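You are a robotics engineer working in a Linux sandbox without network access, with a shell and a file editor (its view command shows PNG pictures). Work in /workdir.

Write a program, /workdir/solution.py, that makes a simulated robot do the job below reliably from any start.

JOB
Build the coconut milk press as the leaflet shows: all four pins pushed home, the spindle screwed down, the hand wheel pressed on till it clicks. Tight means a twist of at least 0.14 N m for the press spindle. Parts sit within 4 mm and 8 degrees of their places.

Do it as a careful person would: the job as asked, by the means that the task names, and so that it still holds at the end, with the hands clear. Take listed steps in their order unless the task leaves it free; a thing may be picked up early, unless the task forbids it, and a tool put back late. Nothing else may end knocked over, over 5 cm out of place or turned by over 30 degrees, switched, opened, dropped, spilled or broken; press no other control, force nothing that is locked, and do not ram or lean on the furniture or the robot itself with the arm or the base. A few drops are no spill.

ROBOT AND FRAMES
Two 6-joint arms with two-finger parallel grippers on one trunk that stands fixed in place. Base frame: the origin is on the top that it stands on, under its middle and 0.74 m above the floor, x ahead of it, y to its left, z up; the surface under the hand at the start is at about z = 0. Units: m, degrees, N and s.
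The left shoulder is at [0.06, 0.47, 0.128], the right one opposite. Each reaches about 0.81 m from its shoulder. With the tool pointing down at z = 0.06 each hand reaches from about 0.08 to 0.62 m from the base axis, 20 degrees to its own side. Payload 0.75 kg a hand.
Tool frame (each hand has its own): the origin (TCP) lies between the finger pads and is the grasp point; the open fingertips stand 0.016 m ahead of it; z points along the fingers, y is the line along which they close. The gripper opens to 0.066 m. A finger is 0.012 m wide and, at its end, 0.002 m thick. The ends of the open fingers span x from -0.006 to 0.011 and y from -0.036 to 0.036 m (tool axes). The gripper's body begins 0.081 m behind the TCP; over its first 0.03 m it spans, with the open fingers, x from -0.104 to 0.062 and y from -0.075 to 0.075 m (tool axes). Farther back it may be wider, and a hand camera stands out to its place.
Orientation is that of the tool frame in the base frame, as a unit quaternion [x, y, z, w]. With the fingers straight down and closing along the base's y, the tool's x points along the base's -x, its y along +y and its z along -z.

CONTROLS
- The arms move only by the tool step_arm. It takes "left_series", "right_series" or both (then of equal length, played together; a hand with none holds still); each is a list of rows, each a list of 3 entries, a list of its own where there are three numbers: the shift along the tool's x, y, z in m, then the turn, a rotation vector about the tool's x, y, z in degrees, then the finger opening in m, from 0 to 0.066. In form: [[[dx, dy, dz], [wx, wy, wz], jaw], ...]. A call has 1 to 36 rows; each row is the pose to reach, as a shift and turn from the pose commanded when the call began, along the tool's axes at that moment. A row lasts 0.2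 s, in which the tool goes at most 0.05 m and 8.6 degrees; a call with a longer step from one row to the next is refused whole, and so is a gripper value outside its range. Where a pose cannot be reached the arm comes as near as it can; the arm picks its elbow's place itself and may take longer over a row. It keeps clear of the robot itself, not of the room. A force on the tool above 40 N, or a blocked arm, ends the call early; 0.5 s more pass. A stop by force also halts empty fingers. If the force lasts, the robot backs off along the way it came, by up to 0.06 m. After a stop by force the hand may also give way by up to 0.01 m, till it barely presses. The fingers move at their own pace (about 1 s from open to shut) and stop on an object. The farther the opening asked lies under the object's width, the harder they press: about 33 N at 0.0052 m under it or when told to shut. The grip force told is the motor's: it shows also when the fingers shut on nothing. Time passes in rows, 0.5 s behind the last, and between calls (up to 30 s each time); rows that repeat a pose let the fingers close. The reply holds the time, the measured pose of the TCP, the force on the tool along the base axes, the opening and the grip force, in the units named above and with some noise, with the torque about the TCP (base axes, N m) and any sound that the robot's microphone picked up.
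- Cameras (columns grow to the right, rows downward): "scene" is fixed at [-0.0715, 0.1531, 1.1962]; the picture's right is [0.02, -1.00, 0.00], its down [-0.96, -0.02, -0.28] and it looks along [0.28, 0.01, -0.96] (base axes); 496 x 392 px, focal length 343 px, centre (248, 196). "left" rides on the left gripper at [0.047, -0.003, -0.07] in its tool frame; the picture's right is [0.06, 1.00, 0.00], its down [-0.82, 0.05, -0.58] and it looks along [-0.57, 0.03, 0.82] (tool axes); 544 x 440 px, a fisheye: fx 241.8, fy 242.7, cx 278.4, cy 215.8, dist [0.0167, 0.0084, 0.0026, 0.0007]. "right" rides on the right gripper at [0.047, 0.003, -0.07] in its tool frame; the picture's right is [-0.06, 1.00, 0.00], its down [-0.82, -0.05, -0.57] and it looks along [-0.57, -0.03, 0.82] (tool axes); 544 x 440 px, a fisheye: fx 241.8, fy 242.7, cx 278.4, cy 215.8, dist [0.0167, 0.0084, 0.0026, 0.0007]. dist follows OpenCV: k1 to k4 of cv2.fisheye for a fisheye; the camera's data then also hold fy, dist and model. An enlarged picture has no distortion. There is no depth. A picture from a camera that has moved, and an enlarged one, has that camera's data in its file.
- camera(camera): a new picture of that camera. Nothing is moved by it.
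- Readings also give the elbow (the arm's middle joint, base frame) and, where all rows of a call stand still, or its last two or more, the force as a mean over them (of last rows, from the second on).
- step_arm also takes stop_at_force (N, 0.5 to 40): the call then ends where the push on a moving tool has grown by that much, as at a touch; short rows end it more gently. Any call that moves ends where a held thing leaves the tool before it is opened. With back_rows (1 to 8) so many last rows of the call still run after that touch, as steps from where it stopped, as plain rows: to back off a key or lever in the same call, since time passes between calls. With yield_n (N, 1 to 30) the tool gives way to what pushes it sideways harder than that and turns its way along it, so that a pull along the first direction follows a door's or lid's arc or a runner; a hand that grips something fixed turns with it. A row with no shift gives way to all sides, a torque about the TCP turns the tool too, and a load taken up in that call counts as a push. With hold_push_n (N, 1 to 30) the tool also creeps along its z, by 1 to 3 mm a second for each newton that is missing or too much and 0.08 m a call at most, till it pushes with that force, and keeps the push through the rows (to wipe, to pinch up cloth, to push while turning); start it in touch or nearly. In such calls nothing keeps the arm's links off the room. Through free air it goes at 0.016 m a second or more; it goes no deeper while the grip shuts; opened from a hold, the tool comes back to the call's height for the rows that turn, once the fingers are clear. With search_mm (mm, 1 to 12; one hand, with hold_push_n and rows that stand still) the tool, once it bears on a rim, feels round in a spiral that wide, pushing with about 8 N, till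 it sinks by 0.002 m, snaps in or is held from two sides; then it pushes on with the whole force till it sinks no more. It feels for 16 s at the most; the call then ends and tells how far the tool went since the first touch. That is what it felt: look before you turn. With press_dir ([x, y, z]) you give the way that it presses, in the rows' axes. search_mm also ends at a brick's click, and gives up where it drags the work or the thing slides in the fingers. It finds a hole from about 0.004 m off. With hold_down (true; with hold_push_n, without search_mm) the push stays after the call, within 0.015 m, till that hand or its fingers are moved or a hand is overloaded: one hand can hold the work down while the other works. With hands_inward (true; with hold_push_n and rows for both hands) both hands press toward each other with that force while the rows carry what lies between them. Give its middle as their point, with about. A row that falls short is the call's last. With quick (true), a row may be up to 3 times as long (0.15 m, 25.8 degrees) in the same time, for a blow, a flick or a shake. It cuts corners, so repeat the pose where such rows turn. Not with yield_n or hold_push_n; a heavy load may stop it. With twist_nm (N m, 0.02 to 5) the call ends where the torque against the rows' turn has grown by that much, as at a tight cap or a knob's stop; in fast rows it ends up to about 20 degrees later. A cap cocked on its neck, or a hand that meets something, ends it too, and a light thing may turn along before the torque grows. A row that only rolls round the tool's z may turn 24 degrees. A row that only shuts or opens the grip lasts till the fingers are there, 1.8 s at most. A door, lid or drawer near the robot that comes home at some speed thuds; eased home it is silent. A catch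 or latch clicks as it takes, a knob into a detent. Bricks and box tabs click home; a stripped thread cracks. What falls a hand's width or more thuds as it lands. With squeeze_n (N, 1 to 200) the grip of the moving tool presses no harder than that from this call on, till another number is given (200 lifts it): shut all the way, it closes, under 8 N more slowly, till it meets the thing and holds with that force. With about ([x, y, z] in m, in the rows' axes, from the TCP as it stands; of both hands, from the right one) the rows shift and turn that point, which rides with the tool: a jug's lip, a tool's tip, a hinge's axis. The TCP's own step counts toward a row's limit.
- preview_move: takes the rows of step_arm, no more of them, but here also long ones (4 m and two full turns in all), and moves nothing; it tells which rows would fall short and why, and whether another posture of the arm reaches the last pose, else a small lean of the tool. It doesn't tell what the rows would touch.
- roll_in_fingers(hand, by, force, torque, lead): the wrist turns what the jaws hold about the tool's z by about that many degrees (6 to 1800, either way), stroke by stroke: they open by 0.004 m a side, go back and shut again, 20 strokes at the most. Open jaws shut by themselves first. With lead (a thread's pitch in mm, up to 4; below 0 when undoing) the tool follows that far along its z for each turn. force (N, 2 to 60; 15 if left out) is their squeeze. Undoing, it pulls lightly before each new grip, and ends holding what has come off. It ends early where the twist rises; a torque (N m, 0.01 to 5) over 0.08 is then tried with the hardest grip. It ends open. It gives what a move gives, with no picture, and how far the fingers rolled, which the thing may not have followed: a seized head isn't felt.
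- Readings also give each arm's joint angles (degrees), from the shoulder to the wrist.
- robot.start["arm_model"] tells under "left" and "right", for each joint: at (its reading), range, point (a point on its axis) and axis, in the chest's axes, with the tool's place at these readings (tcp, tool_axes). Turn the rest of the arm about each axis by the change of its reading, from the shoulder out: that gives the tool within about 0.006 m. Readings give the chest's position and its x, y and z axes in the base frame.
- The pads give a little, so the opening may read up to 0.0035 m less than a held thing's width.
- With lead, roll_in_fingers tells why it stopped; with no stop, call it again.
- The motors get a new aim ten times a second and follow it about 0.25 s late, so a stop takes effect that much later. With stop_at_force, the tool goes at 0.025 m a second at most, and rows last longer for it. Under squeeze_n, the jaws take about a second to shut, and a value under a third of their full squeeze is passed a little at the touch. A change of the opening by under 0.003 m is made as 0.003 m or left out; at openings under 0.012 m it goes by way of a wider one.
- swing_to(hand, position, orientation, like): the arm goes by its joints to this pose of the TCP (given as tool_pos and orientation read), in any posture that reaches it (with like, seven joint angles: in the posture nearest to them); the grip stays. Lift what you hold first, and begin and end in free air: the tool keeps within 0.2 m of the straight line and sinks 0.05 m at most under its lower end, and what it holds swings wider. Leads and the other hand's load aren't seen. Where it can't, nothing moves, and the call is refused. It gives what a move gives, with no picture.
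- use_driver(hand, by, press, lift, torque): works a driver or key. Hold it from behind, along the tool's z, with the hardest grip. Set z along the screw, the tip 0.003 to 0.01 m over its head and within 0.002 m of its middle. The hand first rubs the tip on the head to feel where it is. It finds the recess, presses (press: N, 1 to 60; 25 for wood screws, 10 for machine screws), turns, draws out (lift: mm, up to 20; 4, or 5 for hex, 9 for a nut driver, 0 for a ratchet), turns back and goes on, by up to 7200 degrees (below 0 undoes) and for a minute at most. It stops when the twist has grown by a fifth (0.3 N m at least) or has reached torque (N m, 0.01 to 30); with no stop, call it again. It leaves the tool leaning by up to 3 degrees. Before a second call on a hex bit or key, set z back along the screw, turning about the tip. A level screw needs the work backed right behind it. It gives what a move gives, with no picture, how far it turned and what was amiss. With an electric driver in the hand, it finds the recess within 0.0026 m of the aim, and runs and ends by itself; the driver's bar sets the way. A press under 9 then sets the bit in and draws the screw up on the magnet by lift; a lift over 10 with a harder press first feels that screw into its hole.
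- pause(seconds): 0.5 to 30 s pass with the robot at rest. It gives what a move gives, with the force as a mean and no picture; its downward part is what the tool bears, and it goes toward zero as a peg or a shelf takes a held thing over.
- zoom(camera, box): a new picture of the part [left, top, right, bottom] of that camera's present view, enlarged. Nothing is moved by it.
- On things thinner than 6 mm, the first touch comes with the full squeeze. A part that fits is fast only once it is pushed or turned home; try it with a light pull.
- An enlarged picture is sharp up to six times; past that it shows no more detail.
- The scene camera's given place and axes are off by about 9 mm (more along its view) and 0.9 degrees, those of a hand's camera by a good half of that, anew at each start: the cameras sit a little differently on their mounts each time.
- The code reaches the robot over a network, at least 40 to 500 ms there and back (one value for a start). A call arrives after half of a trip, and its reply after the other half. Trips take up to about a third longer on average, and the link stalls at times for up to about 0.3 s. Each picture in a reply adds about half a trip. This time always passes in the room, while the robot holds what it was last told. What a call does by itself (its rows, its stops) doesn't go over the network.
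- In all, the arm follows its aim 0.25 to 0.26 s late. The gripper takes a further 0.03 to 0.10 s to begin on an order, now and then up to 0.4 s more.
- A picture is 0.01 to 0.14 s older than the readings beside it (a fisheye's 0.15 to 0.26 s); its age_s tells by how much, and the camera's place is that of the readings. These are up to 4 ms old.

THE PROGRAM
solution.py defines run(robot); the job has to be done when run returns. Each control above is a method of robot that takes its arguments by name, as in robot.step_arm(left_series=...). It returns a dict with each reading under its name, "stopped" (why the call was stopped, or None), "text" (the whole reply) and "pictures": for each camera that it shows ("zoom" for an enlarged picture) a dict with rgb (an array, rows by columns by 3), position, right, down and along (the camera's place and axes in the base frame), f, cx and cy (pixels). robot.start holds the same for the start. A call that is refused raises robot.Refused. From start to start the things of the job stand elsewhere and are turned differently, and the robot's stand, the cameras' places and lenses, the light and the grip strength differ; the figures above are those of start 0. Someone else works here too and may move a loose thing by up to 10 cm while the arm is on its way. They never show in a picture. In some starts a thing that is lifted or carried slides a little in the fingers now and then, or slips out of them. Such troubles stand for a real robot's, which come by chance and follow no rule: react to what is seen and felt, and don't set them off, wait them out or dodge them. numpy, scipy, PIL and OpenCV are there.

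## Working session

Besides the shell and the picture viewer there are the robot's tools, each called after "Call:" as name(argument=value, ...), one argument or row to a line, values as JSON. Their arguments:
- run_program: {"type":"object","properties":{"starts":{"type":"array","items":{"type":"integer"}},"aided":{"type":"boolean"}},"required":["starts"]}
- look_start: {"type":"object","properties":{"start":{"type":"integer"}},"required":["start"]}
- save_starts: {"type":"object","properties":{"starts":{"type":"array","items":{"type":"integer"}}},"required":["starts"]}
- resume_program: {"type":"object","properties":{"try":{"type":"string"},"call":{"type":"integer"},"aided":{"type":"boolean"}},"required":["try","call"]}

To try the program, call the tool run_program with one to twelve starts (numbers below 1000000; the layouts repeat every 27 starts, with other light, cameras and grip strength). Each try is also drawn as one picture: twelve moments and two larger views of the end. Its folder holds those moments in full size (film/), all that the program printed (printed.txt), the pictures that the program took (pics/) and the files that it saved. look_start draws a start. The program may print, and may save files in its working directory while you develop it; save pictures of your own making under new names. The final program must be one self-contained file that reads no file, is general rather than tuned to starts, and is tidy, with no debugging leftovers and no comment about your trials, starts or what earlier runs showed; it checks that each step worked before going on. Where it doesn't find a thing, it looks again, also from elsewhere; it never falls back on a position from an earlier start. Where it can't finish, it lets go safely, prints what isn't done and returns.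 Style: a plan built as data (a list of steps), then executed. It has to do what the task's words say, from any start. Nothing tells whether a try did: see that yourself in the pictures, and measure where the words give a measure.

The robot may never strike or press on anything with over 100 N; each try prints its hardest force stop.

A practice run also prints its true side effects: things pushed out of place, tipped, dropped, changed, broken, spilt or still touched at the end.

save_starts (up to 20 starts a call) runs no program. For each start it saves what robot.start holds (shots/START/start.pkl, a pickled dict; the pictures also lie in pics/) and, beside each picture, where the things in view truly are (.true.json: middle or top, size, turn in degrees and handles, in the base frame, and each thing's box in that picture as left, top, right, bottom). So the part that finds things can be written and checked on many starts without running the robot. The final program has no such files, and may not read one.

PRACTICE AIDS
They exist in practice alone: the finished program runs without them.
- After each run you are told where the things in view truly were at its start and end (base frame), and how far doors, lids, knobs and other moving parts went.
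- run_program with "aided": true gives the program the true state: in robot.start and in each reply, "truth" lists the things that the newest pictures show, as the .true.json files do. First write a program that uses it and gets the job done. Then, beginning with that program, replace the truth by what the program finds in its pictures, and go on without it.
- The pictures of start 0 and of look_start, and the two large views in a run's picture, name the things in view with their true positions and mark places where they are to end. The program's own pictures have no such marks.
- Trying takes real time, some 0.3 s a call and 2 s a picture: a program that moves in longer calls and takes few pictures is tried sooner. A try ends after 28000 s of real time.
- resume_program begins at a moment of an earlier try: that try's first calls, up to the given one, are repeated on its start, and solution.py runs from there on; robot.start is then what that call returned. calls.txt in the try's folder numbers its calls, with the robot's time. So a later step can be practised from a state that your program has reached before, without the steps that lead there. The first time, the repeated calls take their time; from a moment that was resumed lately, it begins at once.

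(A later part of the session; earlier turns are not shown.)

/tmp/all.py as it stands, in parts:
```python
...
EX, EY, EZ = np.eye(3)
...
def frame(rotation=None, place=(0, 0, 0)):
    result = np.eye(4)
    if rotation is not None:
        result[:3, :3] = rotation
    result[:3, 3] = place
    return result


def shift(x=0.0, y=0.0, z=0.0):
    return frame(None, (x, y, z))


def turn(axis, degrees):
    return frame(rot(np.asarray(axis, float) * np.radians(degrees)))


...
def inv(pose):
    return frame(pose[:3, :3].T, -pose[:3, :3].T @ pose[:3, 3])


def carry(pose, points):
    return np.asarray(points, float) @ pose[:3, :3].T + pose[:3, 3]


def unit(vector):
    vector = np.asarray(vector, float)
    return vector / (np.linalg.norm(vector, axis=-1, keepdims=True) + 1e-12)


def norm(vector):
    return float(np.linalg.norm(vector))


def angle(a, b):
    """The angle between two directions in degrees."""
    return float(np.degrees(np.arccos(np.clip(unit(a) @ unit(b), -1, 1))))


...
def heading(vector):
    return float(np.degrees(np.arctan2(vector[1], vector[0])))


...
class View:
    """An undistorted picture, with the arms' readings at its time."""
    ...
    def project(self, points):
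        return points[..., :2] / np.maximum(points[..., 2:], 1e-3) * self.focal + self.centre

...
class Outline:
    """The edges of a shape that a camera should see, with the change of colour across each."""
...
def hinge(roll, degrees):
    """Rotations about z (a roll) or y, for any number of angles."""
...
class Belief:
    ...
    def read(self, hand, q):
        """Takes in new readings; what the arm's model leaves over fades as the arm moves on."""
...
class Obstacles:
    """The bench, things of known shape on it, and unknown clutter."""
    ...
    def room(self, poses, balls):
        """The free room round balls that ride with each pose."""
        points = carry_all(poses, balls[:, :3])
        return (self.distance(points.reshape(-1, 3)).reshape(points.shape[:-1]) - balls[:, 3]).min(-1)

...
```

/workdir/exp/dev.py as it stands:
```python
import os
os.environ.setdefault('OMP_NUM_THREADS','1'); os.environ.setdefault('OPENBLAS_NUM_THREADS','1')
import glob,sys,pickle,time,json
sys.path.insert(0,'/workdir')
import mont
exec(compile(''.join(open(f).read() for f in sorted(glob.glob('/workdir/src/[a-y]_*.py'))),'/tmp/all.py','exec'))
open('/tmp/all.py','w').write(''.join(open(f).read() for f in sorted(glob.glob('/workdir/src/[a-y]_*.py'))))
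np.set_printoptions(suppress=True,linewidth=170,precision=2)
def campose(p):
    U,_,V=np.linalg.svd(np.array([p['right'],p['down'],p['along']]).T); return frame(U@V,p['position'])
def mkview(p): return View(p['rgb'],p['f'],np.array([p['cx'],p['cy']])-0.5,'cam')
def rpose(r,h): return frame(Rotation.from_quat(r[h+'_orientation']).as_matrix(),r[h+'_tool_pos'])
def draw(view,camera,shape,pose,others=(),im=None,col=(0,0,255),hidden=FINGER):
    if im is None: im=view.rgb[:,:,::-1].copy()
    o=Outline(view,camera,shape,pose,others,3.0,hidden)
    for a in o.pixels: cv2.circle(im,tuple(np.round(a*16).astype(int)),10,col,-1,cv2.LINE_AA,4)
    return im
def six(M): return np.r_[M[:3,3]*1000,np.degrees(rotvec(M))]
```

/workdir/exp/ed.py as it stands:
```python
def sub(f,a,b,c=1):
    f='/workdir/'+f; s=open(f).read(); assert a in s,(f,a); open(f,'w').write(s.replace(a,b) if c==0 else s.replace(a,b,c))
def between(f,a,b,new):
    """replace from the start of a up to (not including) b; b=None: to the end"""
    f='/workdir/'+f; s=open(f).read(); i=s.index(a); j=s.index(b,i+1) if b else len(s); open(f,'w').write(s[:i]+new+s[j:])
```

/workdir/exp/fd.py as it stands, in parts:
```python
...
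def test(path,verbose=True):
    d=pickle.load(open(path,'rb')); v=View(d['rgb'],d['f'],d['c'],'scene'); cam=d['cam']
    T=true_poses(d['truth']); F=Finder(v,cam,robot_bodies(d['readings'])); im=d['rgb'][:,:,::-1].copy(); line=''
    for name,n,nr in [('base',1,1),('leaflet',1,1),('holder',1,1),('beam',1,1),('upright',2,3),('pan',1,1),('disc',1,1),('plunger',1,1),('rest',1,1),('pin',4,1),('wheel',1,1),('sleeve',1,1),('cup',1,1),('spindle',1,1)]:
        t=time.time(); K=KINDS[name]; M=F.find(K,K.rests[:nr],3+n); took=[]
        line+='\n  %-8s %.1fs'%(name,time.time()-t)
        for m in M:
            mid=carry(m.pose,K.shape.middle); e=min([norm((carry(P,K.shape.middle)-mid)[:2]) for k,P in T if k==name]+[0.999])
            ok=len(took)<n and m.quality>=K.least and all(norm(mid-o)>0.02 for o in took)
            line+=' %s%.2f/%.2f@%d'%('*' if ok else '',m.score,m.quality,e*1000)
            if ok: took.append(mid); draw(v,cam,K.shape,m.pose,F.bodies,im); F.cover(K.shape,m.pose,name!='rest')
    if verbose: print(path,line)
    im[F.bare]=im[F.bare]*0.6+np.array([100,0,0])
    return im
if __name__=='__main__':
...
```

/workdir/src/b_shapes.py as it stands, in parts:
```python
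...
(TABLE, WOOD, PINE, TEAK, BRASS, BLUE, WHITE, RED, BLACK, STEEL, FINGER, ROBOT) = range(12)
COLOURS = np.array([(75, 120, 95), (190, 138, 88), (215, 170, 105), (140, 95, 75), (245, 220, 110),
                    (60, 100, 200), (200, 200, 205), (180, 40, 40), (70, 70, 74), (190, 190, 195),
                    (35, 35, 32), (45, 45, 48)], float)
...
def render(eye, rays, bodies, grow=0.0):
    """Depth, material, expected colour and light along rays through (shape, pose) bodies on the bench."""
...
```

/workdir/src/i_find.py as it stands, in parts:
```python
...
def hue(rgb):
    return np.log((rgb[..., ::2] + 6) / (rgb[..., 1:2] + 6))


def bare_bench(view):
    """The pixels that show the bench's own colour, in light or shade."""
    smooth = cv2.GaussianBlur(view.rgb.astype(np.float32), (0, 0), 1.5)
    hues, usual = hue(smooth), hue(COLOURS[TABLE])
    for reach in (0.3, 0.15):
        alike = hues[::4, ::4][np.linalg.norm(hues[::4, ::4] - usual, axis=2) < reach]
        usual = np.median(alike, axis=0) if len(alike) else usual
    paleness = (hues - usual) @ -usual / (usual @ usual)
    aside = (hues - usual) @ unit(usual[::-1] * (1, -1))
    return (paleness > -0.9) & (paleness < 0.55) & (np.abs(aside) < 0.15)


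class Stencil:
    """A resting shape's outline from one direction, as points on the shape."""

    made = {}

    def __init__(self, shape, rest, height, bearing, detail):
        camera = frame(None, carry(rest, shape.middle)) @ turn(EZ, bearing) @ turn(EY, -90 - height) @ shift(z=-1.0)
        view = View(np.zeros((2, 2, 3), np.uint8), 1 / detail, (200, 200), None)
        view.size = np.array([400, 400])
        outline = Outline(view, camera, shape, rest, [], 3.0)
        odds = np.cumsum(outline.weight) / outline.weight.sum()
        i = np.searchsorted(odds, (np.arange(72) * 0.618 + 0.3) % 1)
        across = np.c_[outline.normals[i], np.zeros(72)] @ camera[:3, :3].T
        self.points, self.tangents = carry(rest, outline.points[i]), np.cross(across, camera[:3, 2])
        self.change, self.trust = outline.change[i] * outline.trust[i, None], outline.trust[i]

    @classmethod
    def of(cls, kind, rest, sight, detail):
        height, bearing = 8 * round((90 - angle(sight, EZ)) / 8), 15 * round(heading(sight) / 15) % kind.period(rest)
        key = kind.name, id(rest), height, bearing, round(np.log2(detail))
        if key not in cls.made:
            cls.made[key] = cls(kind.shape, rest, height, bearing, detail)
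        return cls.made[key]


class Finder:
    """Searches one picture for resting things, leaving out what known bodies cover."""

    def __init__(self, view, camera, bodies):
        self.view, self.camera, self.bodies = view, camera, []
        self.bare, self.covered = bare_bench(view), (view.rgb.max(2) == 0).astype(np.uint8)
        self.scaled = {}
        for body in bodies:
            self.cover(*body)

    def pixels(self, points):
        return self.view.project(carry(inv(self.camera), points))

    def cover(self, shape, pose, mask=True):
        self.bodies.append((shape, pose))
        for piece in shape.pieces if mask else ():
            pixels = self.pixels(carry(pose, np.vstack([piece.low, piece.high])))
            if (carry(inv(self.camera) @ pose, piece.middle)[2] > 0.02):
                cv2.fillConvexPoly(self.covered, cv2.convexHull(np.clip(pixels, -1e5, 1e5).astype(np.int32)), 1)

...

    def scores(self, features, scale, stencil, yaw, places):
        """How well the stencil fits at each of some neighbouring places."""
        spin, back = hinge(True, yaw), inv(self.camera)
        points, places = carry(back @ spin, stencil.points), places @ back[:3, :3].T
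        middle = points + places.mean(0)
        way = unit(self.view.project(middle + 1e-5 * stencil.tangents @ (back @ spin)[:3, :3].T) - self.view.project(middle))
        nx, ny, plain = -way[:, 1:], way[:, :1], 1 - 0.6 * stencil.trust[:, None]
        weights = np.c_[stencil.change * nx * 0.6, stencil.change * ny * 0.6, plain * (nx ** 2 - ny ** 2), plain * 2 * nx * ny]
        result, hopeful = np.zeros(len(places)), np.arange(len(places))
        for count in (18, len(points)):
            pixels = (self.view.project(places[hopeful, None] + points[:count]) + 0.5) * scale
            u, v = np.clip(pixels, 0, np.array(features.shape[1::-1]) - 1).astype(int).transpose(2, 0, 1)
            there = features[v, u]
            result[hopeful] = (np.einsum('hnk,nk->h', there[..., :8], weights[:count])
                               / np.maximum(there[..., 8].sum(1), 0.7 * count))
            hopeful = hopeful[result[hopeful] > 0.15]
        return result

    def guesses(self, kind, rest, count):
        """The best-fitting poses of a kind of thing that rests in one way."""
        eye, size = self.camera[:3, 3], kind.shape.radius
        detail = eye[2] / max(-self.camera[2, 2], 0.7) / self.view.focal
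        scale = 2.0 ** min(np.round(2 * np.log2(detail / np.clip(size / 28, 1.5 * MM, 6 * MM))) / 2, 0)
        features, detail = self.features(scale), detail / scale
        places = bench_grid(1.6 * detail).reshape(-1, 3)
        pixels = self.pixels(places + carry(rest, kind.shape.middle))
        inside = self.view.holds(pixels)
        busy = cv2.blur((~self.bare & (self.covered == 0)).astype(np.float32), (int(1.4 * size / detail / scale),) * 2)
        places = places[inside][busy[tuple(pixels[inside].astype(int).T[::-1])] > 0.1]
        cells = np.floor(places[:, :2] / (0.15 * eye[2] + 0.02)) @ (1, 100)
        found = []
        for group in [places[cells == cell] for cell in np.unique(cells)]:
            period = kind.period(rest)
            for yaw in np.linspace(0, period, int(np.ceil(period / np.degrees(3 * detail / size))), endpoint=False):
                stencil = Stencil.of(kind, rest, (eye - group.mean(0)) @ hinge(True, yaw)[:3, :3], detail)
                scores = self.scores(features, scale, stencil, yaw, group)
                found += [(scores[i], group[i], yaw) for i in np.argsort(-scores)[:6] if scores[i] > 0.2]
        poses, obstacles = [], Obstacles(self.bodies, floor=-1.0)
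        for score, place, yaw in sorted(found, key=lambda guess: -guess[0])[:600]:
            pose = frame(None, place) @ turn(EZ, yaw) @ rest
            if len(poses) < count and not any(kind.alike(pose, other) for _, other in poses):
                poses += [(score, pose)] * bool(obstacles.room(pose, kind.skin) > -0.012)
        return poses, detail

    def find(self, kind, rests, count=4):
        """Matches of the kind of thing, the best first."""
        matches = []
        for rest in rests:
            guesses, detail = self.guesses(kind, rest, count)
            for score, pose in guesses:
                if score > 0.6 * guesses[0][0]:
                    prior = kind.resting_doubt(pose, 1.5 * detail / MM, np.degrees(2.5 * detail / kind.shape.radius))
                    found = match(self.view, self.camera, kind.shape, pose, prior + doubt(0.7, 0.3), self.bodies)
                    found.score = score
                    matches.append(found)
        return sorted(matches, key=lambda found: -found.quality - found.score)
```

```bash
cd /workdir; python3 - <<'E'
exec(open('/workdir/exp/ed.py').read())
between('src/b_shapes.py',"COLOURS = np.array(","PITCH =","""COLOURS = np.array([(88, 120, 102), (190, 141, 98), (212, 170, 106), (140, 98, 74), (245, 212, 110),
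                    (76, 120, 205), (205, 205, 205), (175, 60, 58), (70, 70, 72), (190, 190, 190),
                    (35, 35, 32), (45, 45, 48)], float)
""")
between('src/i_find.py',"def bare_bench(view):","class Stencil:",'''def tints(rgb):
    """How well each pixel's colour suits each material, with the bench's colour taken as the white balance."""
    smooth = cv2.GaussianBlur(rgb.astype(np.float32), (0, 0), 1.0)
    hues, known = hue(smooth), hue(COLOURS).astype(np.float32)
    usual, level = known[TABLE], COLOURS[TABLE].mean()
    for reach in (0.22, 0.12):
        alike = np.linalg.norm(hues[::4, ::4] - usual, axis=2) < reach
        if alike.any():
            usual, level = np.median(hues[::4, ::4][alike], axis=0), np.median(smooth[::4, ::4][alike])
    hues, brightness = hues - usual + known[TABLE], smooth.mean(2) / level
    widths = 0.13 + 0.22 * np.linalg.norm(known, axis=1)
    widths[[TABLE, STEEL]] = 0.13, 0.22
    fits = np.dstack([np.exp(-0.5 * ((hues - known[k]) ** 2).sum(2) / widths[k] ** 2) for k in range(FINGER)])
    fits[..., WHITE] *= brightness > 1.1
    fits[..., BLACK] *= brightness < 1.1
    return fits


''')
between('src/i_find.py',"class Stencil:","class Finder:",'''class Stencil:
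    """A resting shape's outline from one direction, and the materials beside it, as points round the shape."""

    made = {}

    def __init__(self, shape, rest, height, bearing, detail):
        camera = frame(None, carry(rest, shape.middle)) @ turn(EZ, bearing) @ turn(EY, -90 - height) @ shift(z=-1.0)
        view = View(np.zeros((2, 2, 3), np.uint8), 1 / detail, (200, 200), None)
        view.size, self.bearing = np.array([400, 400]), bearing
        outline = Outline(view, camera, shape, rest, [], 3.0)
        points, across = carry(rest, outline.points), outline.normals @ camera[:3, :2].T
        i = evenly(outline.weight, 72)
        self.points, self.tangents = points[i], np.cross(across[i], camera[:3, 2])
        self.change, self.trust = outline.change[i] * outline.trust[i, None], outline.trust[i]
        spots = np.vstack([points + side * 2.2 * detail * across for side in (-1, 1)])
        stuff = render(camera[:3, 3], unit(spots - camera[:3, 3]), [(shape, rest)])[1]
        i = np.r_[evenly((stuff != TABLE) * np.where(stuff == STEEL, 0.1, 1), 16), evenly(stuff == TABLE, 16)]
        self.spots, self.stuff = spots[i], stuff[i]

    @classmethod
    def facing(cls, kind, rest, yaw, sight, detail):
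        """The stencil for a line of sight, and the turn that lays it on the bench."""
        period, bearing = kind.period(rest), heading(sight) - yaw
        key = (kind.name, id(rest), 8 * round((90 - angle(sight, EZ)) / 8), 15 * round(bearing / 15) % period, round(np.log2(detail)))
        if key not in cls.made:
            cls.made[key] = cls(kind.shape, rest, *key[2:4], detail)
        return cls.made[key], hinge(True, yaw + period * round((bearing - key[3]) / period))


def evenly(weights, count):
    """Indices spread evenly over weighted items."""
    return np.searchsorted(np.cumsum(weights) / np.sum(weights), (np.arange(count) * 0.618 + 0.3) % 1)


''')
between('src/i_find.py',"    def __init__(self, view, camera, bodies):","    def pixels(","""    def __init__(self, view, camera, bodies):
        self.view, self.camera, self.bodies, self.scaled = view, camera, [], {}
        self.tints, self.covered = tints(view.rgb), (view.rgb.max(2) == 0).astype(np.uint8)
        self.bare = self.tints[..., TABLE] > 0.5
        for body in bodies:
            self.cover(*body)

""")
between('src/i_find.py',"    def scores(self,","    def guesses(",'''    def read(self, image, scale, points):
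        pixels = (self.view.project(points) + 0.5) * scale
        u, v = np.clip(pixels, 0, np.array(image.shape[1::-1]) - 1).astype(int).transpose(2, 0, 1)
        return image[v, u]

    def scores(self, features, scale, stencil, spin, places):
        """The places, of some neighbouring ones, where the stencil's colours fit, and how well it fits there."""
        seen, moves = inv(self.camera) @ spin, places @ self.camera[:3, :3]
        spots = moves[:, None] + carry(seen, stencil.spots)
        index = self.read(self.index, 1, spots)
        tint = np.where(self.covered.ravel()[index], 0.5, self.tints.reshape(-1, FINGER)[index, stencil.stuff])
        tint = np.minimum(tint[:, :16].mean(1) / 0.7, 1) * np.minimum(0.2 + tint[:, 16:].mean(1) / 0.7, 1)
        hopeful = np.flatnonzero(tint > 0.4)
        if not len(hopeful):
            return []
        points = carry(seen, stencil.points)
        middle = points + moves.mean(0)
        way = unit(self.view.project(middle + 1e-5 * stencil.tangents @ seen[:3, :3].T) - self.view.project(middle))
        nx, ny, plain = -way[:, 1:], way[:, :1], 1 - 0.6 * stencil.trust[:, None]
        weights = np.c_[stencil.change * nx * 0.6, stencil.change * ny * 0.6, plain * (nx ** 2 - ny ** 2), plain * 2 * nx * ny]
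        there = self.read(features, scale, moves[hopeful, None] + points)
        score = np.einsum('hnk,nk->h', there[..., :8], weights) / np.maximum(there[..., 8].sum(1), 0.7 * len(points)) * tint[hopeful]
        return [(score[i], tint[hopeful[i]], places[hopeful[i]]) for i in np.argsort(-score)[:6] if score[i] > 0.15]

''')
sub('src/i_find.py',"        self.bare = self.tints[..., TABLE] > 0.5\n","        self.bare, self.index = self.tints[..., TABLE] > 0.5, np.arange(self.covered.size).reshape(self.covered.shape)\n")
between('src/i_find.py',"                stencil = Stencil.of(","    def find(",'''                stencil, spin = Stencil.facing(kind, rest, yaw, eye - group.mean(0), detail)
                found += [guess + (yaw,) for guess in self.scores(features, scale, stencil, spin, group)]
        poses, obstacles = [], Obstacles(self.bodies, floor=-1.0)
        for score, tint, place, yaw in sorted(found, key=lambda guess: -guess[0])[:600]:
            pose = frame(None, place) @ turn(EZ, yaw) @ rest
            if len(poses) < count and not any(kind.alike(pose, other[2]) for other in poses):
                poses += [(score, tint, pose)] * bool(obstacles.room(pose, kind.skin) > -0.012)
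        return poses, detail

''')
sub('src/i_find.py',"for score, pose in guesses:","for score, tint, pose in guesses:")
sub('src/i_find.py',"found.score = score\n","found.score, found.tint = score, tint\n")
sub('src/i_find.py',"-found.quality - found.score)","-found.quality * found.tint - found.score)")
sub('exp/fd.py',"%.2f/%.2f@%d'%('*' if ok else '',m.score,m.quality,e*1000)","%d/%d/%d@%d'%('*' if ok else '',m.score*100,m.tint*100,m.quality*100,e*1000)")
sub('exp/fd.py',"for m in M:","for m in M[:n+2]:")
sub('exp/fd.py',"    im[F.bare]=im[F.bare]*0.6+np.array([100,0,0])\n","")
E
python3 exp/fd.py 027_start0 027_start7 027_start10 027_start15
```

```text
/workdir/runs/027_start0/pano.pkl 
  base     3.1s *58/100/42@999 48/100/44@999 39/100/43@999
  leaflet  2.7s 68/100/16@999 66/100/15@999 62/100/16@999
  holder   3.9s *72/100/66@999 59/100/49@999 50/100/51@999
  beam     1.4s *71/100/69@29
  upright  6.8s *60/100/78@31 *58/100/78@34 49/100/43@39 55/100/34@37
  pan      6.0s *75/100/64@26 64/99/53@22 65/99/51@33
  disc     0.3s *45/100/81@27
  plunger  0.2s *90/100/59@35
  rest     3.1s *25/78/52@999 24/79/49@999 18/73/25@999
  pin      5.4s *15/60/54@721 *25/60/38@737 *16/58/52@34 *17/50/56@13 15/43/60@26 16/71/33@999
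  wheel    0.8s *49/75/66@31 34/100/21@436
  sleeve   0.3s 18/84/15@312 17/87/14@825
  cup      0.2s *81/100/37@24
  spindle  11.8s *40/100/40@25 31/100/42@797 32/100/27@395
/workdir/runs/027_start7/pano.pkl 
  base     2.9s *55/88/74@999 34/90/40@999
  leaflet  3.5s *59/78/54@999
  holder   4.5s *83/100/73@999 75/98/61@999
  beam     1.6s *62/100/76@26 51/100/49@74
  upright  7.8s *69/100/75@33 56/100/75@32 *58/100/68@36 55/100/43@36
  pan      2.8s *25/87/82@22 20/82/78@22 19/90/67@23
  disc     0.3s 24/74/26@876
  plunger  0.2s *93/100/72@27
  rest     3.6s *28/85/37@999 26/92/33@999 23/80/29@999
  pin      5.9s *36/90/37@16 24/72/59@10 *27/77/45@377 *31/76/39@67 *29/56/50@29 25/85/30@25
  wheel    0.7s *48/79/54@35 35/82/29@453
  sleeve   0.3s 34/98/18@711 21/95/18@811 21/100/16@836
  cup      0.3s *71/100/52@24 67/98/30@443
  spindle  12.7s *45/100/49@25 36/98/29@574 31/100/26@583
/workdir/runs/027_start10/pano.pkl 
  base     2.1s *66/100/63@999 44/100/64@999 42/100/63@999
  leaflet  2.7s 83/91/14@999 70/99/18@999 70/100/15@999
  holder   4.1s *80/100/84@999 65/100/63@999 49/96/52@999
  beam     1.7s *69/100/79@15 45/100/51@745 42/100/51@744
  upright  6.8s *62/100/78@17 *51/100/72@13 42/100/41@16 45/100/37@17
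  pan      6.1s *27/57/69@12 23/59/66@40 23/56/66@33
  disc     0.4s *78/100/86@9
  plunger  0.2s *86/99/69@13
  rest     3.2s *33/77/55@999 28/83/26@999 27/89/22@999
  pin      6.4s *29/71/52@150 *30/79/42@71 *30/83/36@71 *31/60/47@15 28/61/49@17 26/79/35@650
  wheel    0.8s *68/95/71@19
  sleeve   0.4s *60/94/76@8
  cup      0.3s *87/100/61@11
  spindle  14.1s *57/100/44@19 40/94/48@138 37/100/48@999
/workdir/runs/027_start15/pano.pkl 
  base     2.3s *68/100/68@999 59/100/68@999 48/100/30@999
  leaflet  2.6s 85/91/14@999 76/91/18@999 70/91/14@999
  holder   4.0s *69/90/92@999 68/100/74@999 45/97/46@999
  beam     1.3s *65/95/86@15 46/100/43@999
  upright  5.9s *29/99/48@13 *34/96/43@756 32/100/32@754 26/92/37@17
  pan      5.6s *74/100/82@19 62/100/66@27 59/98/62@3
  disc     0.4s *90/100/85@21
  plunger  0.2s *81/100/73@14
  rest     2.7s *30/84/56@999 27/76/25@999 22/74/29@999
  pin      4.9s *38/75/53@11 *33/67/42@357 *29/55/56@11 *28/95/32@46 30/100/27@45 25/60/52@13
  wheel    0.6s *69/93/75@18
  sleeve   0.3s *77/100/74@16
  cup      0.2s *81/100/47@18
  spindle  11.9s *34/99/54@504 31/95/47@524 40/100/34@19
```

```bash
cd /workdir; wc -l src/*.py exp/*.py; cat mk.sh
```

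```text
   111 src/a_geom.py
   206 src/b_shapes.py
    81 src/c_parts.py
   198 src/d_vision.py
   204 src/e_arm.py
   115 src/f_plan.py
   236 src/g_motion.py
    86 src/h_kinds.py
   164 src/i_find.py
   165 src/j_bench.py
   298 src/k_fit.py
    28 exp/cal_a.py
    69 exp/cal_b.py
    14 exp/cal_c.py
    33 exp/cal_d.py
    15 exp/cal_e.py
    35 exp/cal_f.py
    18 exp/dev.py
    62 exp/devlog.py
    48 exp/e1.py
    48 exp/e2.py
    29 exp/e3.py
    18 exp/e4.py
    17 exp/e5.py
     5 exp/ed.py
    25 exp/fd.py
    22 exp/fit_base.py
    69 exp/fit_parts.py
    22 exp/fr.py
   181 exp/fw.py
    72 exp/lib0.py
    45 exp/r1.py
    19 exp/r2.py
    33 exp/r3.py
    33 exp/r4.py
    36 exp/r5.py
    40 exp/r6.py
    34 exp/r7.py
    32 exp/r8.py
    23 exp/r9.py
    38 exp/refine.py
    15 exp/rematch.py
    12 exp/rf_base.py
    49 exp/rf_parts.py
    10 exp/s1.py
    15 exp/selfc.py
    19 exp/show.py
    56 exp/x1.py
    16 exp/x2.py
    28 exp/x3.py
  3247 total
#!/bin/bash
cd /workdir; cat src/[a-y]_*.py exp/devlog.py exp/$1.py > solution.py; python3 -m py_compile solution.py
```

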